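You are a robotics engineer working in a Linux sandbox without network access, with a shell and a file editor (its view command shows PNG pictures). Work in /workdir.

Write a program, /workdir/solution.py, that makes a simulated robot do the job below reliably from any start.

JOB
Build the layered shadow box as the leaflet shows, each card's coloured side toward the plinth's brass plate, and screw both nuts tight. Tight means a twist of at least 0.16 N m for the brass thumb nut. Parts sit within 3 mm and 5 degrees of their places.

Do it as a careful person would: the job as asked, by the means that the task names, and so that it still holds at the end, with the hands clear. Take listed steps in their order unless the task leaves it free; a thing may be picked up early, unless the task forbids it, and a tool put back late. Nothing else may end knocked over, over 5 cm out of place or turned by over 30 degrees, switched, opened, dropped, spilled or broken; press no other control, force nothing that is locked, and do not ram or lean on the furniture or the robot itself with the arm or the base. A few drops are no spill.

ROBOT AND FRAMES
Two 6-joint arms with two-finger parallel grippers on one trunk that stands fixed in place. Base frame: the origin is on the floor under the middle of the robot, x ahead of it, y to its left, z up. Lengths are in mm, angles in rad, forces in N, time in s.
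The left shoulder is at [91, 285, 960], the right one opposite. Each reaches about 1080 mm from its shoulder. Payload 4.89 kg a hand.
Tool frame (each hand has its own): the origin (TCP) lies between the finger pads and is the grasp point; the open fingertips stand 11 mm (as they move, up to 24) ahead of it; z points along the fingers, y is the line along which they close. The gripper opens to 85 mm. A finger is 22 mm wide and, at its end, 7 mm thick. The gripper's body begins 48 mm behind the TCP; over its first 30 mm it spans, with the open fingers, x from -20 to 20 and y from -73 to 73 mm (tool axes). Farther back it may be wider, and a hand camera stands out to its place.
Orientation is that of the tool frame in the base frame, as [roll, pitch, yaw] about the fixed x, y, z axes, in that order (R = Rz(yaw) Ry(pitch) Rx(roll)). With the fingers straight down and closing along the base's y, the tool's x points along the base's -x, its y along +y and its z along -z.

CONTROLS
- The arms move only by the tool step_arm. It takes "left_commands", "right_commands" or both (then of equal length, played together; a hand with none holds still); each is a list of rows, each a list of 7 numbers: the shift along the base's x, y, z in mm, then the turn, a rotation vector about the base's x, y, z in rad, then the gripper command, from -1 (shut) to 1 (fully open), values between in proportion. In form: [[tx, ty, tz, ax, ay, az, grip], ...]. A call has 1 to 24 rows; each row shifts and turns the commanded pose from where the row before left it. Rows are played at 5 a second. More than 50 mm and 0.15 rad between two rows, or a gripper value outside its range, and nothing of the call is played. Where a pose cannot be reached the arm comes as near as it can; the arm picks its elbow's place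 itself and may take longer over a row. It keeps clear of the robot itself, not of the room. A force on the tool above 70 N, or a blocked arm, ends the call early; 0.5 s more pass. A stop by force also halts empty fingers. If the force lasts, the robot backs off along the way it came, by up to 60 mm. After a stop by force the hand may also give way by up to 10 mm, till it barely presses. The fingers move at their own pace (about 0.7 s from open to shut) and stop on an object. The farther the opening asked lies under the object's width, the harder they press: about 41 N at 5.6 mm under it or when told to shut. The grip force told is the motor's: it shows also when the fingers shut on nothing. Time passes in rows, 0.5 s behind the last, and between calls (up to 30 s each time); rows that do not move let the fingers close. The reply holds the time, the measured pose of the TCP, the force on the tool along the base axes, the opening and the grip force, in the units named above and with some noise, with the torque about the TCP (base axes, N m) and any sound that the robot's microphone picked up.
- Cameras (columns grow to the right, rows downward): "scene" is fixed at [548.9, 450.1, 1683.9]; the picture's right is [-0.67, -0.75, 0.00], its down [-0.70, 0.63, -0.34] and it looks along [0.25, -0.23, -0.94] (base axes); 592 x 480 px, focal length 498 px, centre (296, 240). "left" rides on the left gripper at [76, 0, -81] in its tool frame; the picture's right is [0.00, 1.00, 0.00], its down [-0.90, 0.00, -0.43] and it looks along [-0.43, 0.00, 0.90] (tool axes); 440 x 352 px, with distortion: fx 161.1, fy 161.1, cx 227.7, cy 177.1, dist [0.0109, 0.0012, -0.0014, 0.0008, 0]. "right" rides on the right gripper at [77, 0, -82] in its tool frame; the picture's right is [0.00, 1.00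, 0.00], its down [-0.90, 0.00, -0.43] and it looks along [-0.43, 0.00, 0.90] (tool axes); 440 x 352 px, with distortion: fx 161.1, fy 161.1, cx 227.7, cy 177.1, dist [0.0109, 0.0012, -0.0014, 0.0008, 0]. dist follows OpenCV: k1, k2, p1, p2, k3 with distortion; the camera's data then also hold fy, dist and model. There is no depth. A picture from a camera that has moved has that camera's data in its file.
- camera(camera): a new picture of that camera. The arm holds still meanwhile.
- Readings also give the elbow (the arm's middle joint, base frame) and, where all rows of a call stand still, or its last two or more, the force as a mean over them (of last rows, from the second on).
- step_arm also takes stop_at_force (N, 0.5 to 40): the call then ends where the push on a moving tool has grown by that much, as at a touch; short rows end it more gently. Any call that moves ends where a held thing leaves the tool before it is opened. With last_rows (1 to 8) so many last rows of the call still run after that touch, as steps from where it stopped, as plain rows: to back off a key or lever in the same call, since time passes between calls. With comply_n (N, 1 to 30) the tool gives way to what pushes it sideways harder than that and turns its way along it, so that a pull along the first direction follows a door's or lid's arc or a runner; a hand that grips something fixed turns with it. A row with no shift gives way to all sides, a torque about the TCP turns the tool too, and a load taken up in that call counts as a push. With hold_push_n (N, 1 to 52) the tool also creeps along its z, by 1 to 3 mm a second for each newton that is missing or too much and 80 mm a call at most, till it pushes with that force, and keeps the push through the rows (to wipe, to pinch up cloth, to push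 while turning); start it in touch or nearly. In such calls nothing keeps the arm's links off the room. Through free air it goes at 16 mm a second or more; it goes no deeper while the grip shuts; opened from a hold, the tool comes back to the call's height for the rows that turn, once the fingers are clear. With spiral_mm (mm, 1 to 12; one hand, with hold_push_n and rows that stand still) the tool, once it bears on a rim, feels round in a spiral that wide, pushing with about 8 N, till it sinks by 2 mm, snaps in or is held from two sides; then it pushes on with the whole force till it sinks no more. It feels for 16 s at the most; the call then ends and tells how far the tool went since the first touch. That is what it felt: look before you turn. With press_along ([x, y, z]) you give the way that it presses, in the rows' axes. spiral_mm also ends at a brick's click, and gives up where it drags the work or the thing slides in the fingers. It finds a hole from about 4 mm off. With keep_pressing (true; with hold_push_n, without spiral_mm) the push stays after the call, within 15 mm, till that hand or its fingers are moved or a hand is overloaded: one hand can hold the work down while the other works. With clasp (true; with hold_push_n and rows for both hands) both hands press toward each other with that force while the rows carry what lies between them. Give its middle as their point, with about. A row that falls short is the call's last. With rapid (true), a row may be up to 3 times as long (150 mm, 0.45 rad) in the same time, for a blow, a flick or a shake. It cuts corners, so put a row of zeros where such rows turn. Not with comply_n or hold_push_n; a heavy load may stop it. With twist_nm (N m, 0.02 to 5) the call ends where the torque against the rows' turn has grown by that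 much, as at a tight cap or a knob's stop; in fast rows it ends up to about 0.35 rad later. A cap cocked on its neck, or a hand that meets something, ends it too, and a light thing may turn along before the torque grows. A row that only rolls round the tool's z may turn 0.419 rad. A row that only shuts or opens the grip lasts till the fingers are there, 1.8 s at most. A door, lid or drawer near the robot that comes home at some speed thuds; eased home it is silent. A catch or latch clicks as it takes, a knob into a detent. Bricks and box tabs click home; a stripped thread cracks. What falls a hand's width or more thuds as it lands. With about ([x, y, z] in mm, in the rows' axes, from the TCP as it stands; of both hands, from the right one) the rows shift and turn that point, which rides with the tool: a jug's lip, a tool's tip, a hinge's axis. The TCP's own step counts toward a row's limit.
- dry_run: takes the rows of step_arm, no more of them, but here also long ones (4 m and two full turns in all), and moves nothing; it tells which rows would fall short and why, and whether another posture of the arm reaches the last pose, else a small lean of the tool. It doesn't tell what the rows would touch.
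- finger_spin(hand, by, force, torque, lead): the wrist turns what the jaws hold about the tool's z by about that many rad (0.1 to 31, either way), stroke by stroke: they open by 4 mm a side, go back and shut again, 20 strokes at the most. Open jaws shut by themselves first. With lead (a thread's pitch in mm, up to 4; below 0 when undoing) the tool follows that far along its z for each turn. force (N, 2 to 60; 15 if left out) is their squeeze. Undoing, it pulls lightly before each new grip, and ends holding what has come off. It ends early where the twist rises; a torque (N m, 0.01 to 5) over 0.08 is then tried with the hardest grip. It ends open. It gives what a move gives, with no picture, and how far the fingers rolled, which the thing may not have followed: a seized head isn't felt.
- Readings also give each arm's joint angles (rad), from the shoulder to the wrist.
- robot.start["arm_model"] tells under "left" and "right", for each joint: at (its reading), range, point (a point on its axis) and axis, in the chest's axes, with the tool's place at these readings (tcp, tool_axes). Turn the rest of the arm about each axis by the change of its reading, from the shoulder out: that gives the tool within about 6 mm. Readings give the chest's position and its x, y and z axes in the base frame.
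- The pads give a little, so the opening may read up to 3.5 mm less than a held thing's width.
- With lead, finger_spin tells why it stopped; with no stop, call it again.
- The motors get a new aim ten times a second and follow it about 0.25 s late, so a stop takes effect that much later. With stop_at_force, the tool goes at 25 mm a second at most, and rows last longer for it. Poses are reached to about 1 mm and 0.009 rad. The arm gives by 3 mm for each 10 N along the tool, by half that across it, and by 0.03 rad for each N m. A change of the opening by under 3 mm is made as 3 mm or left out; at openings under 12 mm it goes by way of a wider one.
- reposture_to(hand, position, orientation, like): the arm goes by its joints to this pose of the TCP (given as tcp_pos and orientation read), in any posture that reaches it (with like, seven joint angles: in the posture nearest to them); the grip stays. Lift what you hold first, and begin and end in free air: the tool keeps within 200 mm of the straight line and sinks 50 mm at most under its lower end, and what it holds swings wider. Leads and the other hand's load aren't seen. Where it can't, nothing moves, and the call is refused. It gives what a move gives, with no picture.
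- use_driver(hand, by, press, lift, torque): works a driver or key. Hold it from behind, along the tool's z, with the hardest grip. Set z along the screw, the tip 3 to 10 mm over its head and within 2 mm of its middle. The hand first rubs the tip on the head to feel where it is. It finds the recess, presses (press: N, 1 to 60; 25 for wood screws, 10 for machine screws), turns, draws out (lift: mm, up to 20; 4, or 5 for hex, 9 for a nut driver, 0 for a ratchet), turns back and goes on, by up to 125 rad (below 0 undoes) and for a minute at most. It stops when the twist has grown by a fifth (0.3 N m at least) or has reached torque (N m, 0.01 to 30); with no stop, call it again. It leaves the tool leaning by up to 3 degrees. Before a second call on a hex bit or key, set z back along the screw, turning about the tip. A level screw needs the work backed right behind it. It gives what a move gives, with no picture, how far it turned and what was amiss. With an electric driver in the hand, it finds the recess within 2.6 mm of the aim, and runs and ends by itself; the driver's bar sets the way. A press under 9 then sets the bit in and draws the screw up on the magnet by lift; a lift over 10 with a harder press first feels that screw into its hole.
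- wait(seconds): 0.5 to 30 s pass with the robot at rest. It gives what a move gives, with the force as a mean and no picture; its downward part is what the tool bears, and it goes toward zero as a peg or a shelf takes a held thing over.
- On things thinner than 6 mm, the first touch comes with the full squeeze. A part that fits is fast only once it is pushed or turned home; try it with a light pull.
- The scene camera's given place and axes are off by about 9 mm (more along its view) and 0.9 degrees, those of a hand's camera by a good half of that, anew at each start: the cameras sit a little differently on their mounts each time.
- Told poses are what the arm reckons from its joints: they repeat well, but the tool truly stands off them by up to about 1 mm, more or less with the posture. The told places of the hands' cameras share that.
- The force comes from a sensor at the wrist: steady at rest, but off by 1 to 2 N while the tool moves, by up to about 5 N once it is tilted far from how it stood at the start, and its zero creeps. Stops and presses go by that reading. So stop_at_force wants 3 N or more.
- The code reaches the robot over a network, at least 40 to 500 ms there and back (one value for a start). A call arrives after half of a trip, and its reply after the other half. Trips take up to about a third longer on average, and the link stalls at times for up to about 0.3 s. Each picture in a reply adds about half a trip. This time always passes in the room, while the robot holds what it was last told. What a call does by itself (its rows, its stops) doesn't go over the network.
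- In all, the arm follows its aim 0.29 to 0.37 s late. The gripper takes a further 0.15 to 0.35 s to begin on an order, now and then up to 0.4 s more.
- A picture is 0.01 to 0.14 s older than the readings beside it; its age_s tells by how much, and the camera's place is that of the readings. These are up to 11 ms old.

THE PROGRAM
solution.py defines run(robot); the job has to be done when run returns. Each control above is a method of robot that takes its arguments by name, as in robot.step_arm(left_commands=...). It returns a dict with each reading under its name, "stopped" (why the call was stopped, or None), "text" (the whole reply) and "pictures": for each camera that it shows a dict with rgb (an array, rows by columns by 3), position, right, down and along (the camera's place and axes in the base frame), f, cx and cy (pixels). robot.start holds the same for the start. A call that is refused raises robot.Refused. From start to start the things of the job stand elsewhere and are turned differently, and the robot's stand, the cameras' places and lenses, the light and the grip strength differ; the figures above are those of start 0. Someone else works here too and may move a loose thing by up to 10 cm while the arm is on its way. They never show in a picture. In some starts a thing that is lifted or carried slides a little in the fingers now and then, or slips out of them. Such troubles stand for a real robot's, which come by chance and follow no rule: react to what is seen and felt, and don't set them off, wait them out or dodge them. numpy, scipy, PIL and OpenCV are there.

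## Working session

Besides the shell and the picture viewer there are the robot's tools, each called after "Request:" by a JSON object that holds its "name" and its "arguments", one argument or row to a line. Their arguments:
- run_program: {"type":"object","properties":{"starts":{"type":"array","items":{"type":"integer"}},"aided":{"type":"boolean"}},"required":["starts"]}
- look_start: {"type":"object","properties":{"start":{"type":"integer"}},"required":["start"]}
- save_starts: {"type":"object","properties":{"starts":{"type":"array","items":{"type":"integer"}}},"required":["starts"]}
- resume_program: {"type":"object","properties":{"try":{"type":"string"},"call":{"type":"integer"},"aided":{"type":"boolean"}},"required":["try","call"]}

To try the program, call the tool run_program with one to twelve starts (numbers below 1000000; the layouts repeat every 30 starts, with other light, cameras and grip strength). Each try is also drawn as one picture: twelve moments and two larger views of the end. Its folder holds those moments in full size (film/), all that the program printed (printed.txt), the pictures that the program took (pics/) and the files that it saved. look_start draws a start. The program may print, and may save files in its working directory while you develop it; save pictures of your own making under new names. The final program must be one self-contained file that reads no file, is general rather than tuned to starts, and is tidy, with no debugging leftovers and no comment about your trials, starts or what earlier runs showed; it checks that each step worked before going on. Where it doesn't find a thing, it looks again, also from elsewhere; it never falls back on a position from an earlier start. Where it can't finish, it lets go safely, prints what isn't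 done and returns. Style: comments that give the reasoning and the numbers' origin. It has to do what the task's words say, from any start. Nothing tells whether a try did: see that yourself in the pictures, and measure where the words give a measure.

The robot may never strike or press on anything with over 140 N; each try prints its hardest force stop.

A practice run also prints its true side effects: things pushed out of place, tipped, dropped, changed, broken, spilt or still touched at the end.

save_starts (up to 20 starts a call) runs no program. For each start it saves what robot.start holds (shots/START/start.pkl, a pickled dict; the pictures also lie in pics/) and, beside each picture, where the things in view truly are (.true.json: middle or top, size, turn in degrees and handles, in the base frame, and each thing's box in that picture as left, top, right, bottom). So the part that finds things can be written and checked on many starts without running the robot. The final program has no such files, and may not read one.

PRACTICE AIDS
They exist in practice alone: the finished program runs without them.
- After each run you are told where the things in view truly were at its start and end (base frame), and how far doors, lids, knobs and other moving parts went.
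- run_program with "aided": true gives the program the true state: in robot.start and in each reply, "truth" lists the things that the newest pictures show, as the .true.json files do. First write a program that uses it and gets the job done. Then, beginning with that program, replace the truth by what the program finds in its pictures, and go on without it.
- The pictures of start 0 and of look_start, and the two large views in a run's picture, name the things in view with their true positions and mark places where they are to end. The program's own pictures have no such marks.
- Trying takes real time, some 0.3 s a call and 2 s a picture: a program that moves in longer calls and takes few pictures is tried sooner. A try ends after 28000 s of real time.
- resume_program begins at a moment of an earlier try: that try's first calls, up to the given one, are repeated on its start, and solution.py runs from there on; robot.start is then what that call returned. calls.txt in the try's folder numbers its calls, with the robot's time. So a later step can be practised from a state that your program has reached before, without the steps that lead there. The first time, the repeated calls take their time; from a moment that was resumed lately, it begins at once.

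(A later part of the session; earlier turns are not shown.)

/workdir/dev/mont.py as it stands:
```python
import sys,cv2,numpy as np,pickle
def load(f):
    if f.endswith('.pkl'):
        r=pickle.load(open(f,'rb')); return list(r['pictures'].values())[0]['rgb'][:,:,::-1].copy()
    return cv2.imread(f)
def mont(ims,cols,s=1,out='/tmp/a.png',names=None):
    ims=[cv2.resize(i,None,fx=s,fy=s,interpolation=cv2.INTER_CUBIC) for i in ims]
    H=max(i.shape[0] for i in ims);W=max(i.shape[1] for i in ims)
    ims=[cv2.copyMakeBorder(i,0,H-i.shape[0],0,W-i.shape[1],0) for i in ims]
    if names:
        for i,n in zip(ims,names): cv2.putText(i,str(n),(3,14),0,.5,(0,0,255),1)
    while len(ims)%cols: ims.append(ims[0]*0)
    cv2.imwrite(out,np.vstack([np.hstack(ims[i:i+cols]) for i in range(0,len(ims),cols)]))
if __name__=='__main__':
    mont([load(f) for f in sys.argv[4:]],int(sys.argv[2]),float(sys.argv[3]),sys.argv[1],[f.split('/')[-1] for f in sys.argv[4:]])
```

```bash
cd /workdir; sed -n 1,330p src/b_sight.py
```

```text
# ------------------------------------------------------------------------------- looking

# A hand's camera in the tool's frame, and how far it may sit off that (mm and degrees).
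CAMERA = shift(76, 0, -81) @ frame(np.zeros(3), (-0.431, 0, 0.902), Y)
MOUNT_SLACK = np.array([5, 5, 10, 0.6, 0.6, 0.6])

# What belongs to the board, in the board's frame: the cards' holders and the walls' pins.
HOLDERS = [(-70, 182), (0, 182), (70, 182), (140, 182), (5, -182), (72, -182), (140, -182)]
PINS = [(-68, -182), (-134, -182)]

# Eye, target and the picture's upward direction for a first round over the board, in its
# frame. They look in from three sides, which is what tells how the camera sits.
ROUND = [((-220, 110, 270), (20, 170, 40), -X), ((-20, 60, 300), (30, 200, 0), Y),
         ((-200, 0, 230), (60, 0, 10), -X), ((-20, -40, 300), (0, -190, 0), -Y),
         ((-220, -120, 270), (0, -170, 40), -X)]

STANDING = np.array([1, 1, 0, 0, 0, 0.6])       # the ways a thing can move, in mm and degrees
LOOSE = np.array([1, 1, 1, 0.8, 0.8, 0.8])
HALF_TURNS = turn(np.vstack([0 * X, X, Y, Z]), 180)

# The ways a carried part can move between the pads.
IN_HAND = {"wall": (0.4, 1.5, 3, 1, 0.3, 0.3), "card": (1.5, 0.4, 3, 0.3, 2, 0.3),
           "roof": (1.5, 0.4, 3, 0.3, 1, 0.3), "nut": (1, 1, 1, 0, 0, 0)}
PLAY = (0.5, 0.5, 0.5, 0.3, 0.3, 0.3)           # of a wall or the roof on the rods

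BORNE_OUT = 0.3         # share of an outline that pictures must bear out; chance gives about 0.1
BEYOND_DOUBT = 0.43     # a fallen part gives 0.5 or more, and a half-right match for it up to 0.4
BRASS_BORNE_OUT = 0.6   # the same for a nut's patch of brass, where a good match gives 0.9


def aim(eye, target, up, above=15):
    """The tool pose that shows the target so many degrees over the picture's middle, where
    the fingers do not cover it."""
    ahead = unit(np.asarray(target, float) - eye)
    return frame(eye, ahead, np.cross(ahead, up)) @ turn(X, -above) @ inv(CAMERA)


def distinct(poses, middle, cell=15):
    """The first of the poses for each place, to so many mm, and each rough direction."""
    keys = np.c_[(poses @ shift(middle))[:, :3, 3] / cell, 22 / cell * abs(poses[:, :3, 1])]
    return poses[np.sort(np.unique(np.rint(keys), axis=0, return_index=True)[1])]


def half_turns(thing):
    """No turn, and half turns about the thing's middle and its x, y and z axes."""
    return shift(thing.middle) @ HALF_TURNS @ shift(-thing.middle)


class Sight:
    """Finds the things in the hands' pictures and keeps the world's poses up to date."""

    def __init__(self, world):
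        self.world = world
        self.cameras = {"left": Camera(), "right": Camera()}
        self.dice = np.random.default_rng(0)
        self.fresh = None           # the thing that was last found from close by

    # -- taking pictures

    def look(self, hand="left"):
        world = self.world
        picture = world.robot.camera(camera=hand)["pictures"][hand]
        arms = Boxes.join([world.left.boxes(), world.right.boxes()])
        return View(picture, self.cameras[hand], Boxes(arms.frames[0], arms.half))

    def look_from(self, pose, hand="left"):
        arm = getattr(self.world, hand)
        arm.travel(pose, None if arm.load else 0.0)
        return self.look(hand)

    def look_at(self, points, blinds, nearest, earlier, fronts=None, hand="left"):
        """A picture from a free place that has most of these points in sight, is close to
        them, and is on another side than the earlier pictures. Flat things are looked at from
        one of their fronts, whose lengths tell how good they are."""
        arm, target = getattr(self.world, hand), points.mean(0)
        around, steep, far = np.array(list(itertools.product(
            range(0, 360, 30), (15, 35, 55), nearest * np.array([1, 1.3, 1.65, 2.1])))).T
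        ways = (turn(Z, around) @ turn(Y, steep))[:, :3, 2]
        eyes = target + far[:, None] * ways
        shown = np.array([(blinds.hit(eye, points - eye) > 0.98).mean() for eye in eyes])
        before = np.array([0 * Z] + [unit(view.pose[:3, 3] - target) for view in earlier])
        merit = shown ** 2 * (0.2 + norm(ways[:, None] - before, axis=2).min(1).clip(0, 0.7)) / far
        if fronts is not None:
            merit *= np.max([ways @ front for front in fronts], axis=0).clip(0, 0.7) ** 3
        ups = turn(Z, np.arange(5, 360, 45))[:, :3, 0]
        poses = np.array([aim(eye, target, up, 22) for eye in eyes for up in ups])
        effort = norm(poses[:, :3, :3] - arm.pose[:3, :3], axis=(1, 2))
        merit = np.repeat(merit, len(ups)) * (1 - 0.07 * effort) * (arm.spare(poses) > 3)
        best = np.argsort(-merit)[:min(300, np.count_nonzero(merit))]
        free = arm.laden(poses[best], 20.0).gap(self.world.obstacles(arm, arm.load)) > 15
        for pose in poses[best[free]][:8]:
            with contextlib.suppress(NoWay):
                return [self.look_from(pose, hand)]
        return []

    def look_closely(self, thing, earlier=()):
        """Two pictures of the thing from new sides."""
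        points, views = carry(thing.pose, OUTLINES[thing.name].point[::3]), []
        back, nearest = thing.pose[:3, 1], 140 if thing.kind == "nut" else 210
        fronts = (-back, 0.7 * back, 0.25 * Z) if thing.kind == "card" else None
        for _ in range(2):
            views += self.look_at(points + Z, self.blinds(thing), nearest, [*earlier, *views], fronts)
        return views

    # -- matching one thing

    def blinds(self, *without):
        """The boxes of all things but these and what is built on them."""
        gone = [part for thing in without for part in self.world.family(thing)]
        return Boxes.join([thing.boxes for thing in self.world.things if thing not in gone])

    def overlap(self, thing, poses):
        """How deep the thing would sink into others in these poses; pins and rods may be in holes."""
        others = self.blinds(thing)
        stout = others.half[:, :2].max(1) > 3
        return -SOLIDS[thing.kind].at(poses).gap(Boxes(others.frames[stout], others.half[stout]), 0.0)

    def agreement(self, things, views):
        """From 0 to 1 for each point of these things' edges in sight, whether the pictures show an
        edge there, to within half a pixel and half a millimetre."""
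        scores = [np.zeros(0)]
        for thing, view in itertools.product(things, views):
            blinds = Boxes.join([other.boxes for other in self.world.things if other is not thing])
            edges = view.edges(OUTLINES[thing.name], thing.pose[None], blinds)
            if len(edges.seen):
                offsets, clearness = view.offsets(edges, 1.5)
                leeway = 0.5 * np.hypot(1, view.focal / edges.seen[:, 2])
                scores.append(np.sqrt(clearness) * np.exp(-(offsets / leeway) ** 2))
        return np.concatenate(scores)

    def support(self, things, views):
        """The share of these things' edges in sight that the pictures bear out."""
        scores = self.agreement(things, views)
        return scores.sum() / max(len(scores), 25)

    def rater(self, thing, views, thinning=1):
        """A function that rates poses of the thing."""
        outline, blinds = OUTLINES[thing.name][::thinning], self.blinds(thing)
        return lambda poses, reach: merit_of(views, outline, poses, blinds, reach)

    def rough_poses(self, thing, views):
        """Some quite different upright poses that put the thing where the views agree on its colour.

        Each 5 mm cell over the table gets the share of views that show the colour there. A
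        pose is good if cells just inside its edges have a high share and those outside a low one.
        """
        if thing.kind == "nut":
            return self.brass_spots(thing, views)
        outline, blinds, dice = OUTLINES[thing.name], self.blinds(thing), self.dice
        shape = np.array([124, 128, 36])
        corner = self.world.one("table").place + (-210, -290, 0)
        cells = corner + 5.0 * np.indices(shape).reshape(3, -1).T
        votes, seen_by = np.zeros((2, len(cells)))
        for view in views:
            seen = carry(inv(view.pose), cells)
            shown = view.shows(seen, blinds)
            votes[shown] += likeness(view.colours(view.project(seen[shown])), lit(outline.paint[0, 0], 0.5))
            seen_by += shown
        share = votes / (seen_by + 0.7)
        spans = outline.span.reshape(-1, 3)
        odds = norm(spans, axis=1).clip(0, 10)
        some = dice.choice(len(spans), 70, p=odds / odds.sum())
        probes = np.vstack([outline.point[some // 2] + way * unit(spans[some]) for way in (4, -7)])

        def rate(poses, _):
            points = probes @ poses[:, :3, :3].transpose(0, 2, 1) + (poses[:, None, :3, 3] - corner)
            index = np.clip(np.rint(points / 5).astype(int), 0, shape - 1)
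            values = share.reshape(shape)[index[..., 0], index[..., 1], index[..., 2]]
            return values[:, :70].sum(1) - 0.6 * values[:, 70:].sum(1)

        count = 40000
        poses = turn(Z, dice.uniform(0, 360, count))
        # What lies loose has something under it, which rules out most of the cells.
        odds = share ** 4 * (abs(blinds.distance(cells)) < 130) + 1e-9
        anchors = np.einsum("nij,nj->ni", poses[:, :3, :3], dice.choice(probes[:70], count))
        poses[:, :3, 3] = dice.choice(cells, count, p=odds / odds.sum()) - anchors
        poses[:, 2, 3] = self.world.one("board").place[2]
        poses = distinct(poses[np.argsort(-rate(poses, 0))[:3000]], thing.middle)[:200]
        poses = climb(rate, poses, 12 * STANDING, thing.middle, dice)
        return distinct(poses[self.overlap(thing, poses) < 15], thing.middle)[:16]

    def match(self, thing, views, poses):
        """Put the thing, which stands upright or is in the hand, at its best match from these rough
        poses; returns whether the pictures bear it out.

        The best matches are compared with their half turns, which look much alike.
        """
        if not len(poses):
            return False
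        if thing.kind == "nut":
            return self.match_nut(thing, views, poses)
        held = thing is self.world.left.load
        slack, turns = 8 * (LOOSE if held else STANDING), half_turns(thing)[::1 if held else 3]
        rate = self.rater(thing, views, 1 + len(OUTLINES[thing.name].point) // 100)
        best = climb(rate, poses, slack, thing.middle, self.dice)[:2, None]
        poses = (best @ turns).reshape(-1, 4, 4)
        poses = climb(self.rater(thing, views), poses, slack / 3, thing.middle, self.dice)
        if thing.kind == "plinth":      # its outline does not tell front from back
            poses = poses @ HALF_TURNS[3 * (poses[:, :3, 0] @ thing.pose[:3, 0] < 0)]
        self.world.put(thing, poses[0])
        if not self.refit(thing, views, slack / 3, poses):
            return False
        if held:
            self.turn_right_way(thing, views)
            return True
        return self.overlap(thing, thing.pose[None])[0] < 8 and not self.on_leaflet(thing, thing.pose[None])[0]

    def on_leaflet(self, thing, poses):
        """Whether the leaflet's drawings, which have edges everywhere, could pass for the thing."""
        return self.world.one("leaflet").boxes.distance((poses @ shift(thing.middle))[:, :3, 3]) < 35

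    def turn_right_way(self, part, views):
        """With a card's rim in the same place, its window or its sun decides. The roof's outline
        does not tell its top from its underside, but where its crest is, walnut has to show."""
        poses = part.pose @ half_turns(part)
        if part.kind == "card":
            part.pose = poses[np.argmax(self.rater(part, views)(poses, 2.0) + poses[:, 2, 2])]
        elif part.kind == "roof":
            crest = np.array(list(itertools.product((-12, 0, 12), [0], (20, 25, 30))))
            blinds = Boxes.join([self.blinds(part), ROOF_PLATE.at(part.pose)])
            votes = poses[:2, 2, 2] - 2 * self.overlap(part, poses[:2])
            for view, side in itertools.product(views, (0, 1)):
                seen = carry(inv(view.pose) @ poses[side], crest)
                colours = view.colours(view.project(seen[view.shows(seen, blinds)]))
                votes[side] += (likeness(colours, lit(PAINTS["walnut"], 0.5)) - 0.5).sum()
            part.pose = poses[np.argmax(votes)]

    def set_level(self, thing, views):
        """A thing that nearly stands on the board or the table does stand on it."""
        board = self.world.one("board")
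        on_board = (abs(carry(inv(board.pose), thing.place)[:2]) < SOLIDS["board"].half[0, :2]).all()
        floor = (board if on_board else self.world.one("table")).place[2]
        if tilt_of(thing.pose) < 1.5 and abs(thing.place[2] - floor) < 4:
            middle = carry(thing.pose, thing.middle)
            thing.pose = frame((*middle[:2], floor), Z, thing.pose[:3, 0])
            fit(views, [thing], {(thing,): 3 * STANDING}, self.world.things, (2, 1.5))

    # -- matching a nut

    def yellow(self, nut):
        """The boxes of what could pass for this nut: the leaflet has brass in its drawings."""
        world = self.world
        return Boxes.join([Boxes.of((-37, 37, -64, -61, 2, 18)).at(world.one("plinth").pose)] + [
            Boxes(thing.boxes.frames, thing.boxes.half + 1.5) for thing in world.things
            if thing.name in ("nut", "yellow card", "leaflet") and thing is not nut])

    def brass_around(self, nut, views, pose):
        return Brass(views, carry(pose, nut.middle), self.blinds(nut), self.yellow(nut))

    def brass_spots(self, nut, views):
        """Upright poses for the nut on what lies behind each brass patch in the pictures."""
        blinds, yellow, spots = self.blinds(nut), self.yellow(nut), [np.zeros((0, 4))]
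        for view in views:
            _, _, sizes, middles = cv2.connectedComponentsWithStats(np.uint8(brass_shares(view) > 0.5))
            eye, rays = view.pose[:3, 3], view.rays(middles[1:])
            depth = blinds.hit(eye, rays).clip(0, 1000)
            area = sizes[1:, cv2.CC_STAT_AREA] * (depth / view.focal) ** 2      # all of it has 300 to 600
            good = (area > 60) & (area < 1500) & (depth < 700) & (rays[:, 2] < -0.2)
            good &= np.minimum(yellow.hit(eye, rays) - 5, view.blinds.hit(eye, rays)) > depth
            heads = eye + (depth + NUT_HEAD / rays[:, 2])[:, None] * rays
            spots.append(np.c_[heads - NUT_HEAD * Z, abs(area - 550)][good])
        spots = np.vstack(spots)
        return distinct(shift(spots[np.argsort(spots[:, 3]), :3]), nut.middle)

    def match_nut(self, nut, views, poses):
        """Rest the nut upright at each of these places, and at the best one in all stances."""
        def rest(near, stances, slack):
            brass = self.brass_around(nut, views, near)
            ground = Ground(brass.place, self.blinds(nut))

            def rate(poses, _=None):
                merit = brass.rate(ground.rest(poses))
                return merit - abs(merit) * (0.1 * ground.wobble(poses) + 0.03 * (1 - poses[:, 2, 2]))

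            poses = shift(brass.place) @ stances @ shift(-nut.middle)
            best = ground.rest(climb(rate, poses, slack, nut.middle, self.dice, 100)[:1])
            return rate(best)[0], brass.support(best[0]), best[0]

        upright = np.eye(4)[None]
        near = max((rest(pose, upright, 5 * STANDING) for pose in poses[:12]), key=first)[2]
        # On level ground it can also lean on its collar, lie on its side or lie on its head.
        stances = turn(Z, np.arange(0, 850, 45)[:17]) @ turn(Y, np.repeat((40, 90, 180), (8, 8, 1)))
        standing, askew = rest(near, upright, 2 * STANDING), rest(near, stances, np.array([3, 3, 3, 15, 15, 0]))
        # A little tilt always fits a little better, as it makes up for small errors.
        _, support, nut.pose = askew if tilt_of(askew[2]) > 12 and askew[0] > 1.02 * standing[0] else standing
        return support > BRASS_BORNE_OUT

    # -- searching

    def scanning(self, thing, views, radius, nearest, fronts=None):
        """Adds a picture to the views at each turn: of the place nearest to the thing's present
        one, and within this radius of it, that has not been seen from two sides yet."""
        place, blinds = thing.place, self.blinds(thing)
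        grid = np.array(list(itertools.product(range(-190, 280, 20), range(-270, 340, 20), [18])))
        spots = carry(self.world.one("table").pose, grid)
        spots = spots[(blinds.distance(spots) > 8) & np.isinf(blinds.hit(spots, 0 * spots + Z))]
        away, looks = norm((spots - place)[:, :2], axis=1), np.zeros(len(spots))
        counted = 0
        while True:
            for view in views[counted:]:
                looks += view.shows(carry(inv(view.pose), spots), blinds)
            counted, within = len(views), away < away.min() + radius
            unseen = np.flatnonzero(within & (looks <= max(looks[within].min(), 1)))
            near = norm(spots[unseen, None] - spots[unseen], axis=2) < 100
            focus = np.argmax(np.sqrt(near.sum(1)) / (100 + away[unseen]))
            views += self.look_at(spots[unseen[near[focus]]], blinds, nearest, views[-3:], fronts)
            looks += 2 * (norm(spots - spots[unseen[focus]], axis=1) < 30)      # it may be out of all sight
            yield

    def hunt(self, thing, views, guesses=(), patience=12):
        """Search these pictures, and then more of them, for a nut or for a thing that stands
        upright. Returns whether it is found."""
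        last, views, close = thing.pose, list(views), []
        # A large part that is lost may stick up anywhere, so the hand keeps its distance.
        scan = self.scanning(thing, views, np.inf, 220 if thing.kind == "nut" else 320)
        for left in range(patience, -1, -1):
            if len(views) > 1 and self.match(thing, views[-14:], np.array(
                    [*guesses, *self.rough_poses(thing, views[-14:])])):
                close = self.look_closely(thing, close)
                if close and self.match(thing, close, thing.pose[None]):
                    return True
                views += close
            self.world.put(thing, last)
            if left:
                next(scan)
        return False

    def find_nuts(self, views, patience):
```

```bash
cd /workdir; sed -n 330,646p src/b_sight.py
```

```text
    def find_nuts(self, views, patience):
        """Look for the nuts that have not been found yet."""
        world = self.world
        while len(world.all("nut")) < 2:
            nut = Thing("nut", "nut", world.one("board").pose)
            if not self.hunt(nut, views, patience=patience):
                return
            world.things.append(nut)

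    # -- the first look round

    def find_board(self, view):
        """The board lies on a table about 740 high, somewhere before the left arm. What stands
        on it is not known yet and hides much of its edge, so the table's edge is matched too."""
        world = self.world
        world.things = []
        outline = OUTLINES["board"] + OUTLINES["table"]
        outline.point[len(OUTLINES["board"].point):, 2] -= BOARD_THICKNESS
        nothing = self.blinds()

        def rate(poses, reach):
            return evidence([view], outline, poses, nothing, reach)[0]

        x, y, yaw = self.dice.uniform((650, 50, -20), (950, 500, 20), (4000, 3)).T
        poses = shift(x, y, 740 + BOARD_THICKNESS) @ turn(Z, yaw)
        poses = poses[np.argsort(-rate(poses, 8.0))[:20]]
        board = climb(rate, poses, np.array([20, 20, 0, 0, 0, 3]), 0 * Z, self.dice)[0]
        holders = [board @ shift(x, y, 0) @ turn(Z, 90) for x, y in HOLDERS]
        world.things = [
            Thing("board", "board", board), Thing("table", "table", board @ shift(-BOARD_THICKNESS * Z)),
            Thing("leaflet", "leaflet", board @ shift(188.5, 0, -BOARD_THICKNESS) @ turn(Y, -60)),
            *(Thing("holder", "holder", pose) for pose in holders),
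            *(Thing("pin", "pin", board @ shift(x, y, 0)) for x, y in PINS),
            *(Thing(name, "card", pose) for name, pose in zip(LAYERS, holders))]
        return merit_of([view], OUTLINES["board"], board[None], self.blinds(world.one("board")))[0] > 0

    def balance(self, views):
        """Take the camera's colour cast and brightness from the lit parts of the board."""
        board = self.world.one("board")
        blinds = self.blinds(board)
        colours = [view.beside(view.edges(OUTLINES["board"], board.pose[None], blinds), 6)[0] for view in views]
        views[0].camera.white = views[0].camera.white * np.percentile(np.vstack(colours), 65, axis=0)

    def adjust(self, views, things, reaches):
        """Fit the camera's seat and these things to the pictures, all together."""
        world = self.world
        loose = {(views[0].camera,): MOUNT_SLACK,
                 (world.one("board"), *world.all("holder"), *world.all("pin"), *world.all("card")): 8 * STANDING,
                 (world.one("table"), world.one("leaflet")): 8 * STANDING}
        for thing in things:
            if thing.kind in ("plinth", "roof", "wall", "card"):
                loose[thing,] = (4, 0, 0, 0, 0, 0) if thing.kind == "card" else 4 * STANDING
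        fit(views, things, loose, world.things, reaches)

    def calibrate(self):
        """Find the board and how the left camera sits; returns the pictures taken for it."""
        world, camera = self.world, self.cameras["left"]
        for y in (300, 180, 380):
            views = [self.look_from(aim(np.array([570.0, y, 1160]), (800, y, 750), -X))]
            if not self.find_board(views[0]):
                continue
            board = world.one("board").pose
            views += [self.look_from(aim(carry(board, eye), carry(board, target), up))
                      for eye, target, up in ROUND]
            # A fit that took wrong edges for the board's is begun anew from another guess.
            for _ in range(6):
                self.balance(views[:1])
                self.adjust(views, world.things[:3], (12, 10, 8, 6, 4, 3))
                self.balance(views)
                if self.support(world.things[:1], views) > 0.45:
                    return views
                camera.pose = nudge(MOUNT_SLACK * self.dice.normal(size=6))
                self.find_board(views[0])
        raise GiveUp("the board is not in sight")

    def sort_cards(self, views):
        """Tell which card stands in which holder, and which way it faces."""
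        cards = self.world.all("card")
        poses = np.array([[card.pose @ half @ shift(along * X) for half in HALF_TURNS[::3]
                           for along in range(-12, 13, 4)] for card in cards])
        merit = np.array([[merit_of(views, OUTLINES[name], row, blinds) for name in LAYERS]
                          for row, blinds in zip(poses, map(self.blinds, cards))])
        for slot, layer in zip(*linear_sum_assignment(-merit.max(2))):
            cards[layer].pose = poses[slot, merit[slot, layer].argmax()]

    def face_plinth(self, views):
        """Turn the plinth's frame so that its -y face is the one with the brass plate."""
        plinth = self.world.one("plinth")
        plate = np.array([(x, -63, z) for x in range(-28, 29, 4) for z in (8, 12)])
        blinds, views = self.blinds(plinth), list(views)
        for attempt in range(5):
            votes = 0.0
            for view, (sign, half) in itertools.product(views, zip((1, -1), HALF_TURNS[::3])):
                seen = carry(inv(view.pose) @ plinth.pose @ half, plate)
                squarely = unit(carry(inv(plinth.pose @ half), view.pose[:3, 3]) - plate[0])[1] < -0.4
                colours = view.colours(view.project(seen[view.shows(seen, blinds) & squarely]))
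                # Blue over green is about 0.5 in brass and 0.85 in walnut.
                votes += sign * np.clip((0.72 - colours[:, 2] / colours[:, 1]) / 0.1, -1, 1).sum()
            if abs(votes) > 15:
                plinth.pose = plinth.pose @ HALF_TURNS[0 if votes > 0 else 3]
                return
            side = plinth.pose @ HALF_TURNS[3 * (attempt % 2)]
            views += self.look_at(carry(side, plate - 2 * Y), self.blinds(), 200, views[-2:], [-side[:3, 1]])
        raise GiveUp("the plinth's brass plate is not in sight")

    def survey(self):
        """Find everything. Each thing found tells what hides what, so the large ones go first."""
        world = self.world
        views = self.calibrate()
        self.sort_cards(views)
        known, middle, options = world.things, world.one("board").pose, []
        # The plinth and the roof can pass for each other, so either is tried first.
        for kinds in itertools.permutations(("plinth", "roof")):
            world.things = list(known)
            for thing in (Thing(kind, kind, middle) for kind in kinds):
                if self.match(thing, views, self.rough_poses(thing, views)):
                    world.things.append(thing)
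            options.append((sum(self.support([thing], views) for thing in world.things[len(known):]),
                            world.things))
        world.things = max(options, key=first)[1]
        for kind in [kind for kind in ("plinth", "roof") if not world.all(kind)] + ["wall", "wall"]:
            thing = Thing(kind, kind, middle)
            if not (self.match(thing, views, self.rough_poses(thing, views))
                    or self.hunt(thing, views)):
                raise GiveUp(f"the {kind} is nowhere to be seen")
            world.things.append(thing)
        self.adjust(views, world.things, (3, 2, 1.5, 1.5))
        self.face_plinth(views)
        self.find_nuts(views, 3)        # one that hides behind a card shows once the cards are in

    # -- keeping track

    @property
    def post(self):
        """From where the right camera watches the box's front. Held upright, it would bring the
        wrist's last joint to its end."""
        place = self.world.one("plinth").place
        return aim(place + (-320, -110, 190), place + (0, 0, 130), Z + 0.8 * Y, 20)

    def watch(self):
        if norm(between(self.world.right.pose, self.post)[0]) > 15:
            self.world.right.travel(self.post)
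        return self.look("right")

    def calibrate_right(self, views):
        """Find how the right camera sat for these pictures, by what the left one has found."""
        world, camera = self.world, views[0].camera
        white, fits = camera.white, []
        things = [thing for thing in world.things if thing.kind != "nut" and thing is not world.left.load]
        for guess in range(5):
            camera.pose, camera.white = nudge(min(guess, 1) * MOUNT_SLACK * self.dice.normal(size=6)), white
            self.balance(views)
            fit(views, things, {(camera,): MOUNT_SLACK}, world.things, (8, 6, 4, 3, 2, 1.5))
            self.balance(views)
            fits.append((self.support(things, views), camera.pose, camera.white))
        _, camera.pose, camera.white = max(fits, key=first)

    def views_of(self, part):
        """The left camera has a card edge-on, and the roof hides the box from it."""
        return [self.watch(), self.look()] if part.kind in ("card", "roof") else [self.look()]

    def landmarks(self, thing):
        """The thing, and of the box on a plinth what has clear edges: the cards stand in shade."""
        return [part for part in self.world.family(thing) if part is thing or part.kind in ("wall", "roof")]

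    def refit(self, part, views, slack, starts, reaches=(3, 2, 1.5, 1.5)):
        """Fit the part from each of these poses, the likeliest first, and keep the best fit if
        the pictures bear it out; returns whether they do. A built part is fitted with the plinth."""
        world = self.world
        if part.kind == "nut":
            brass = self.brass_around(part, views, starts[len(starts) // 2])
            best = climb(brass.rate, starts, np.array(slack), part.middle, self.dice)[0]
            found = brass.support(best) > BRASS_BORNE_OUT
            part.pose = best if found else part.pose
            return found
        base = world.one("plinth") if part in world.built else part
        things, marks = world.family(base), list(dict.fromkeys([part, *self.landmarks(base)]))
        loose = {(mark,): PLAY for mark in marks if mark is not base}
        loose.update({tuple(things): 2 * STANDING, tuple(world.family(part)): slack})

        def restore(poses):
            for thing, pose in zip(things, poses):
                thing.pose = pose

        def verdict():
            # Among many look-alike edges, a match off the likeliest pose has to be clearly better.
            support = self.support(self.landmarks(part), views)
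            moved = norm(carry(part.pose, part.middle) - carry(starts[0], part.middle))
            return support - 0.07 * np.clip(moved / 2.5 - 1, 0, 1), support, [thing.pose for thing in things]

        begun = [thing.pose for thing in things]
        world.put(part, starts[0])
        fits = [verdict()]
        for start in starts:
            restore(begun)
            world.put(part, start)
            fit(views, marks, loose, world.things, reaches)
            fits.append(verdict())
        _, support, poses = max(fits, key=first)
        restore(poses if support > BORNE_OUT else begun)
        return support > BORNE_OUT

    def rivals(self, thing, views):
        """Poses to compare with the thing's. A card may lean either way in its holder, a wall
        looks much the same when turned round, and a plinth or roof that has been pushed along
        its own edges still matches in part."""
        if thing.kind == "card":
            return frame(thing.place, Z, thing.pose[:3, 0]) @ turn(X, (-4, 4))
        if thing.kind == "wall":
            return [thing.pose @ half_turns(thing)[3]]
        if thing.kind not in ("plinth", "roof"):
            return []
        top = next((part for part in self.world.family(thing) if part.kind == "roof"), thing)
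        rate = self.rater(top, views, 1 + len(OUTLINES[top.name].point) // 100)
        twists = self.dice.uniform(-1, 1, (600, 6)) * (1, 1, 0, 0, 0, 0.3) * (self.dice.random((600, 6)) < 0.7)
        starts = top.pose @ nudge(twists * self.dice.choice((15, 50), (600, 1)))
        best = climb(rate, starts[np.argsort(-rate(starts, 4.0))[:8]], 4 * STANDING, top.middle, self.dice)
        return best[:2] @ inv(top.pose) @ thing.pose

    def still_there(self, thing, views):
        """Follow a shift of the thing; returns whether it is in sight near where it was."""
        # A card's foot stays in its holder, but it may lean by 4 degrees.
        slack = (1, 0.5, 0, 1.5, 0, 0.3) if thing.kind == "card" else 2.5 * STANDING
        starts = np.array([thing.pose, *self.rivals(thing, views)])
        return self.refit(thing, views, slack, starts, (5, 3, 2, 1.5, 1.5))

    def confirm(self, thing):
        """Look once more before the fingers go down; returns whether they may.

        The view from just over the fingers may be poor. So a thing that has only now been found
        from close by is trusted: the fingers will feel if it is gone.
        """
        thing = self.world.one("plinth") if thing in self.world.built else thing
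        fresh, self.fresh, before = self.fresh, None, thing.pose
        if self.still_there(thing, [self.look()]):
            return max(map(norm, between(before, thing.pose))) < 8
        return thing is fresh

    def find_again(self, thing, *guesses):
        """Look closely at each of the poses that the thing may have, and failing that hunt for it."""
        views, self.fresh = [], thing
        for pose in guesses:
            self.world.put(thing, pose)
            close = self.look_closely(thing)
            views += close
            if thing.kind == "nut":     # one that lies well off the guess may show in one picture only
                found = close and self.match(thing, close, pose[None]) and norm(thing.place - pose[:3, 3]) < 25
            else:
                found = not self.world.astray(thing) and self.still_there(thing, close)
            if found:
                return
            self.world.put(thing, pose)
        if len(self.world.family(thing)) > 1:
            # The box cannot have gone far, and the fingers will feel if it is not where it was.
            self.hunt(thing, views, [thing.pose], patience=2)
            return
        if thing.kind not in SLABS:
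            found = self.hunt(thing, views, guesses)
        else:       # a roof that has not been dropped is likely to have been pushed aside
            found = (thing.kind == "roof" and thing.dropped is None and self.hunt(thing, views, patience=2)
                     or Fallen(self, thing).find(views))
        if not found:
            raise GiveUp(f"the {thing.name} is nowhere to be seen")

    def measure_hold(self):
        """See with the right camera how a part sits in the left hand, whichever way that is."""
        arm, views = self.world.left, []
        part = arm.load
        points = carry(part.pose, OUTLINES[part.name].point[::3])
        face = -(part.pose @ SLABS[part.kind][0])[:3, 1]
        fingers = gripper_boxes(arm.opening).at(arm.pose)
        for _ in range(2):
            views += self.look_at(points, Boxes.join([self.blinds(part), fingers]), 230, views,
                                  [face * np.sign(face[2] + 0.6)], "right")
        if not views:
            raise NoWay("the right camera has no place to look from")
        # The arm's small errors differ from those at its post, so these pictures get their own fit.
        views[0].camera = views[-1].camera = Camera()
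        self.calibrate_right(views)
        tips = arm.pose @ shift(fingertip(0) * Z)
        swung = tips @ turn(Y, np.arange(-40, 41, 8)) @ inv(tips) @ part.pose
        if not self.match(part, views, swung):
            part.pose = arm.pose @ arm.hold
            raise Trouble(f"it cannot be seen how the {part.name} sits in the fingers")
        holds = inv(arm.pose) @ part.pose[None]
        if part.name in ("clear pane", "roof"):     # their outlines are the same after any half turn
            holds = holds @ half_turns(part)
        arm.hold = holds[np.argmin(norm((holds - arm.hold)[:, :3, :3], axis=(1, 2)))]
        part.pose = arm.pose @ arm.hold

    def check_load(self):
        """See how far the load has slid in the fingers, and where the plinth stands; returns
        whether the plinth is in sight."""
        arm = self.world.left
        load, views = arm.load, self.views_of(arm.load)
        slides = shift(0, 0, -np.arange(0, 4 if load.kind == "nut" else 16, 4))
        slid = np.array([load.pose, *(slides @ arm.pose @ arm.first_hold)])
        plinth = self.world.one("plinth")
        before, in_sight = plinth.pose, self.still_there(plinth, views)
        if load.kind == "roof" and max(map(norm, between(before, plinth.pose))) < 4:
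            self.world.put(plinth, before)      # in the roof's shade it looks 1 to 2 mm farther off
        if self.refit(load, views, IN_HAND[load.kind], slid):
            arm.hold = inv(arm.pose) @ load.pose
        return in_sight

    def height_over_seat(self, part, seat):
        """Note the part as built; returns how high it looks to stand over its seat, or infinity
        if it is not seen there."""
        world, plinth = self.world, self.world.one("plinth")
        world.built[part], part.pose = seat, plinth.pose @ seat
        starts = shift(0, 0, np.arange(0, 25, 5)) @ part.pose
        found = self.refit(part, self.views_of(part), (0.5, 0.5, 3, 0.7, 0.7, 0.3), starts)
        height = part.place[2] - (plinth.pose @ seat)[2, 3]
        world.put(plinth, plinth.pose)
        return height if found else np.inf
```

```bash
cd /workdir; cat dev/spy.py | head -80; cat dev/lab.py | head -60; ls runs | tail -22; nproc
```

```text
# ---- development only: logging and picture saving
import pickle, time
_print = print
def log(*a):
    with open('log.txt', 'a') as f: _print(*a, file=f)
def print(*a):
    log('PRINT', *a); _print(*a)
np.set_printoptions(precision=1, suppress=True, linewidth=200)
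_NAMES = {'yellow':'yellow card','pink':'pink card','purple':'purple card','blue':'blue card','green':'green card','black':'black card','pane':'clear pane'}
def _tname(t):
    for k in ('plinth','wall','roof','nut'):
        if k in t['name']: return k
    for k in _NAMES:
        if k in t['name']: return _NAMES[k]
_truth = []
def _vs(th):
    h = {'plinth':141,'wall':101,'card':100,'roof':38,'nut':15}.get(th.kind, 0); mid = carry(th.pose, (0, 0, h / 2))
    s = f"{th.name} {mid} yaw {yaw_of(th.pose):.1f} tilt {tilt_of(th.pose):.1f}"
    c = [t for t in _truth if _tname(t) == th.name]
    if c:
        t = min(c, key=lambda t: norm(t['centre'] - mid)); s += f" | err {mid - t['centre']} yaw {t['yaw']} tilt {t['tilt']}"
    return s
_look = Sight.look
_count = [0]
def look(self, hand='left'):
    import inspect
    _S[0] = self
    w = self.world; rb = w.robot; tag = [f.function for f in inspect.stack()[1:7] if f.function not in ('look_from', 'look_at', 'wrapped', '<listcomp>', '<lambda>')][0]
    class R:
        def camera(s, camera):
            s.r = rb.camera(camera=camera); return s.r
    w.robot = R()
    try: v = _look(self, hand); r = w.robot.r
    finally: w.robot = rb
    d = dict(r); d['state'] = {k: x for k, x in w.readings.items() if k not in ('pictures', 'text', 'truth')}
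    d['things'] = [(t.name, t.kind, t.pose.copy()) for t in w.things]; d['load'] = w.things.index(w.left.load) if w.left.load else None; d['hold'] = w.left.hold
    d['built'] = {w.things.index(t): s for t, s in w.built.items()}; d['cameras'] = {k: (c.pose, c.white) for k, c in self.cameras.items()}
    pickle.dump(d, open(f'{_count[0]:03d}_{tag}_{hand}.pkl', 'wb')); v.number = _count[0]; _count[0] += 1
    _truth[:] = r.get('truth', [])
    return v
Sight.look = look
def _wrap(cls, name, before=False):
    f = getattr(cls, name, None)
    if f is None: return
    def wrapped(self, *a, **k):
        w = self.world; t0 = time.time(); out = 'raised'
        th = getattr(self, 'part', None) or next((x for x in a if isinstance(x, Thing)), None) or next((x.part for x in a if isinstance(x, Grasps)), None) or w.left.load
        try:
            out = f(self, *a, **k); return out
        finally:
            o = round(out, 1) if isinstance(out, float) else (out[0][-22:], round(out[1], 1)) if isinstance(out, tuple) else out if isinstance(out, (bool, np.bool_, str)) else ''
            log(f"t={w.readings['t']:.0f} #{_count[0]-1} {name} {o} {_vs(th) if th else ''} sup {getattr(getattr(self,'sight',self),'last',0):.2f} {np.round(np.hstack(self.__dict__.pop('dbg')),2).tolist() if 'dbg' in self.__dict__ else ''} ({time.time()-t0:.0f}s)")
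    setattr(cls, name, wrapped)
_support = Sight.support
_bs = Brass.support
def bs(self, pose):
    _S[0].last = _bs(self, pose); return _S[0].last
Brass.support = bs
_S = [None]
def support(self, things, views):
    s = _support(self, things, views); self.last = max(s, getattr(self, 'last', 0)) if _in_refit[0] else s; return s
_in_refit = [False]
_refit = Sight.refit
def refit(self, *a, **k):
    self.last = 0; _in_refit[0] = True
    try: return _refit(self, *a, **k)
    finally: _in_refit[0] = False
Sight.refit = refit
Sight.support = support
for _n in ('match', 'calibrate', 'confirm', 'check_load', 'height_over_seat', 'find_again', 'calibrate_right', 'measure_hold'): _wrap(Sight, _n)
for _n in ("rake", 'thread', 'thread_roof', 'stage_nut', 'press_home', 'spin'): _wrap(Job, _n)
_grip = Job.grip
def grip(self, arm, g):
    try: _grip(self, arm, g)
    finally:
        if not g.by_top and g.part.kind != 'nut' or self.world.astray(g.part):
            log(f"t={self.world.readings['t']:.0f} GRIP {arm.hand} {g.part.name} top={g.by_top} w={g.width} tip {norm(between(g.tool, inv(g.hold))[1]):.0f} at {carry(inv(g.hold), fingertip(0) * Z)} z {g.pose[:3, 2] * 10} left {between(arm.pose, g.pose)[0]} opening {arm.opening} F {np.array(arm.reading('ft_force'))}")
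Job.grip = grip
"""offline lab: loads the sources and saved pictures with truth"""
import sys,glob,pickle,time,os,numpy as np,cv2
sys.path.insert(0,'/workdir/dev')
from mont import mont
np.set_printoptions(precision=2,suppress=True,linewidth=200)
for _f in ('a_base','b_vision','b_sight','c_job'): exec(compile(open(f'/workdir/src/{_f}.py').read(),_f,'exec'))
if not hasattr(Thing,'outline'): Thing.outline=property(lambda s:OUTLINES[s.name])
NAMES={'yellow':'yellow card','pink':'pink card','purple':'purple card','blue':'blue card','green':'green card','black':'black card','pane':'clear pane'}
HH={'plinth':141,'wall':101,'card':100,'roof':38,'nut':15}
def t_kind(t):
    n=t['name']
    for k in ('plinth','wall','roof','nut'):
        if k in n: return k,k
    for k in NAMES:
        if k in n: return 'card',NAMES[k]
    return None,None
def t_pose(t):
    k,_=t_kind(t); h=HH[k]; R=turn(Z,t['yaw']); c=np.array(t['centre'],float)
    if k=='nut' and t['tilt']>3: R=turn(X,-t['tilt']) if t['tilt']>80 and c[1]>515 else turn(Y,-t['tilt'])
    P=shift(c)@R@shift(0,0,-h/2)
    for z in (749,740,769,870,878):
        if t['tilt']<=3 and abs(P[2,3]-z)<1.1: P[2,3]=z
    return P
def tool_pose(st,h):
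    P=shift(st[h+'_tcp_pos']); P[:3,:3]=Rotation.from_euler('xyz',st[h+'_orientation']).as_matrix(); return P
def blinds_of(st):
    return Boxes.join([gripper_boxes(st[h+'_opening']).at(tool_pose(st,h)) for h in('left','right')])
def load_view(f,cams):
    d=pickle.load(open(f,'rb')); c,p=list(d['pictures'].items())[0]
    v=View(p,cams.setdefault(c,Camera()),blinds_of(d['state'])); v.d=d; v.name=f.split('/')[-1][:-4]; return v
RUNS=sorted(glob.glob("/workdir/runs/01[01]_start*"))
def true_things(views):
    T={}
    for v in views:
        for t in v.d['truth']:
            k,n=t_kind(t)
            if k and not any(x.name==n and norm(x.place-t_pose(t)[:3,3])<8 for x in T.values()): T[len(T)]=Thing(n,k,t_pose(t))
    T=list(T.values()); y=[t for t in T if 'yellow' in t.name][0]; B=shift(y.place[0],y.place[1]-182,749)
    T+=[Thing('board','board',B)]+[Thing('holder','holder',B@shift(x,yy,0)@turn(Z,-90)) for x,yy in((-70,182),(0,182),(70,182),(140,182),(5,-182),(72,-182),(140,-182))]
    return T+[Thing('table','table',B@shift(0,0,-9)),Thing('leaflet','leaflet',B@shift(188.5,0,-9)@turn(Y,-60))]
def draw(v,things,s=3,others=(),reach=2):
    im=cv2.resize((v.light**(1/2.2)*255).astype(np.uint8)[...,::-1],None,fx=s,fy=s,interpolation=cv2.INTER_CUBIC).copy()
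    for t in things:
        e=v.edges(OUTLINES[t.name],t.pose[None],Boxes.join([o.boxes for o in (*things,*others) if o is not t])); seen=e.seen
        if not len(seen): continue
        o,c=v.offsets(e,reach)
        for p,oo,cc in zip(v.project(seen),o,c):
            cv2.circle(im,tuple(np.round(((p+.5)*s-.5)*4).astype(int).tolist()),4,(0,255,0) if abs(oo)<.6 and cc>.1 else (0,0,255),-1,cv2.LINE_AA,2)
    return im
def twist_of(P): return np.r_[P[:3,3],Rotation.from_matrix(P[:3,:3]).as_rotvec(degrees=True)]
class Replay:
    """stands in for the robot: hands out the saved pictures in order"""
    def __init__(s,files): s.files=list(files); s.start=None
    def camera(s,camera):
        d=pickle.load(open(s.files.pop(0),'rb')); s.world.readings=d['state']; s.d=d; return d
def replay_sight(files):
    rb=Replay(files); w=World(rb); rb.world=w; S=Sight(w); w.left.travel=lambda *a:None; return S
def err(x,T,up=None):
    c=[t for t in T if t.name==x.name]
    if not c: return None
030_start396
030_start399
030_start403
030_start407
030_start408
030_start409
030_start417
030_start418
031_start407
032_start409
033_start409
034_start409
035_start421
035_start422
035_start425
035_start427
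035_start430
035_start431
035_start434
035_start435
035_start440
035_start443
2
```

```bash
cd /workdir; grep -h -i "refit\|check_load" runs/035_start440/printed.txt | cut -c1-200 | head -50; grep -n "CARD_HEIGHT\s*[=,]\|WALL_HEIGHT\s*[=,]" src/a_base.py | head
```

```text
179:WALL_X, WALL_HEIGHT = 67.0, 101.0       # a wall's middle; its grooves face its own +x
180:CARD_HEIGHT = 100.0         # a card's coloured side is its -y face
```

```bash
cd /workdir; grep -h "check_load" runs/030_*/log.txt runs/035_*/log.txt | awk '{for(i=1;i<=NF;i++) if($i=="sup") s=$(i+1); print $5, $6, s}' | awk '{k=$1; if(k!="wall"&&k!="roof"&&k!="nut") k=$1" "$2; n[k]++; if($3<0.3) low[k]++; if($3<0.4) mid[k]++; if(!(k in mn)||$3<mn[k]) mn[k]=$3} END{for(k in n) print k, n[k], "low", low[k]+0, "<0.4", mid[k]+0, "min", mn[k]}'; grep -H "check_load" runs/030_*/log.txt runs/035_*/log.txt | awk '{for(i=1;i<=NF;i++) if($i=="sup") s=$(i+1); if(s<0.36) print}' | cut -c1-170
```

```text
blue card 20 low 0 <0.4 0 min 0.54
nut 39 low 0 <0.4 0 min 0.83
pink card 19 low 0 <0.4 0 min 0.59
green card 24 low 4 <0.4 4 min 0.15
clear pane 19 low 0 <0.4 0 min 0.41
black card 19 low 0 <0.4 0 min 0.56
wall 38 low 0 <0.4 0 min 0.55
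roof 20 low 0 <0.4 2 min 0.30
purple card 19 low 0 <0.4 0 min 0.50
yellow card 19 low 0 <0.4 0 min 0.55
runs/030_start407/log.txt:t=549 #61 check_load True roof [852.7 260.7 926.2] yaw -89.8 tilt 1.1 sup 0.31  (6s)
runs/030_start407/log.txt:t=552 #63 check_load True roof [857.2 259.5 925.1] yaw -89.8 tilt 0.3 sup 0.30  (2s)
runs/035_start440/log.txt:t=416 #40 check_load True green card [840.2 255.7 935.5] yaw -89.5 tilt 0.1 sup 0.21  (2s)
runs/035_start440/log.txt:t=426 #42 check_load True green card [840.1 254.5 935.6] yaw -90.1 tilt 0.3 sup 0.18  (2s)
runs/035_start440/log.txt:t=439 #44 check_load True green card [840.  254.6 935.8] yaw -90.1 tilt 0.3 sup 0.15  (2s)
runs/035_start440/log.txt:t=454 #46 check_load True green card [839.9 254.9 936.1] yaw -90.1 tilt 0.1 sup 0.17  (2s)
```

```bash
cd /workdir; export OMP_NUM_THREADS=1 OPENBLAS_NUM_THREADS=1; grep -n "def climb" -A28 src/b_vision.py; grep -n "def sight_of" -A22 dev/lab.py;  grep -n "def load_case" -A12 dev/lab.py; ls runs/035_start440/ | grep -E "^0(39|4[0-6])"
```

```text
335:def climb(rate, poses, slack, middle, dice, effort=300):
336-    """Improve each pose by random steps about this middle, first as large as the slack and
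337-    then ever smaller, while rate(poses, reach) looks ever more closely. Best first."""
338-    for size in (1.0, 0.8, 0.6, 0.45, 0.3, 0.2, 0.15, 0.1):
339-        twists = size * dice.normal(size=(len(poses), max(24, effort // len(poses)), 6)) * slack
340-        twists *= dice.random(twists.shape) < 0.6
341-        twists[:, 0] = 0
342-        steps = nudge(twists.reshape(-1, 6)).reshape(len(poses), -1, 4, 4)
343-        tries = poses[:, None] @ shift(middle) @ steps @ shift(-middle)
344-        merit = rate(tries.reshape(-1, 4, 4), 2 + 0.3 * size * max(slack[:3])).reshape(len(poses), -1)
345-        poses = tries[np.arange(len(poses)), merit.argmax(1)]
346-    return poses[np.argsort(-merit.max(1))]
347-
348-
349-def lever(points, pull):
350-    """How far small shifts and turns of a frame move points in it across their edges."""
351-    return np.hstack([pull, np.radians(np.cross(points, pull))])
352-
353-
354-def fit(views, things, loose, scenery, reaches=(3, 2, 1.5, 1.5)):
355-    """Move cameras and things until the things' edges lie on the pictures' edges.
356-
357-    loose maps each tuple of cameras or things that may move as one to its slack: how far it is
358-    likely to be off along and about the first one's axes. scenery is all that may be in the
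359-    way. Each round of weighted least squares looks for edges within its reach, in pixels.
360-    """
361-    slack = np.concatenate([np.array(amounts, float) for amounts in loose.values()])
362-    begun = {member: member.pose for group in loose for member in group}
363-    state = np.zeros(len(slack))
70:def sight_of(v):
71-    S=replay_sight([]); w=S.world; d=v.d; w.readings=d['state']; w.things=[Thing(*t) for t in d['things']]; w.built={w.things[i]:s for i,s in d['built'].items()}
72-    for k,(p,wh) in d['cameras'].items(): S.cameras[k].pose,S.cameras[k].white=p,wh
73-    return S
74-def truth_things(v): return [Thing(t_kind(t)[1],t_kind(t)[0],t_pose(t)) for t in v.d['truth'] if t_kind(t)[0]]
75-def crop(v,point,half=24,s=5):
76-    p=v.project(carry(inv(v.pose),point)); M=np.array([[s,0,s*(half-p[0])],[0,s,s*(half-p[1])]],float)
77-    return (cv2.warpAffine(v.light,M,(2*half*s,2*half*s),flags=cv2.INTER_CUBIC).clip(0,1)**(1/2.2)*255).astype(np.uint8)[...,::-1].copy()
66:def load_case(f):
67-    """a view of a spied run with the cameras and things as they were"""
68-    d=pickle.load(open(f,'rb')); c,p=list(d['pictures'].items())[0]; cam=Camera(); cam.pose,cam.white=d['cameras'][c]
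69-    v=View(p,cam,blinds_of(d['state'])); v.d=d; v.name=f.split('/')[-1][:-4]; return v
70-def sight_of(v):
71-    S=replay_sight([]); w=S.world; d=v.d; w.readings=d['state']; w.things=[Thing(*t) for t in d['things']]; w.built={w.things[i]:s for i,s in d['built'].items()}
72-    for k,(p,wh) in d['cameras'].items(): S.cameras[k].pose,S.cameras[k].white=p,wh
73-    return S
74-def truth_things(v): return [Thing(t_kind(t)[1],t_kind(t)[0],t_pose(t)) for t in v.d['truth'] if t_kind(t)[0]]
75-def crop(v,point,half=24,s=5):
76-    p=v.project(carry(inv(v.pose),point)); M=np.array([[s,0,s*(half-p[0])],[0,s,s*(half-p[1])]],float)
77-    return (cv2.warpAffine(v.light,M,(2*half*s,2*half*s),flags=cv2.INTER_CUBIC).clip(0,1)**(1/2.2)*255).astype(np.uint8)[...,::-1].copy()
039_watch_right.pkl
040_views_of_left.pkl
041_watch_right.pkl
042_views_of_left.pkl
043_watch_right.pkl
044_views_of_left.pkl
045_watch_right.pkl
046_views_of_left.pkl
```

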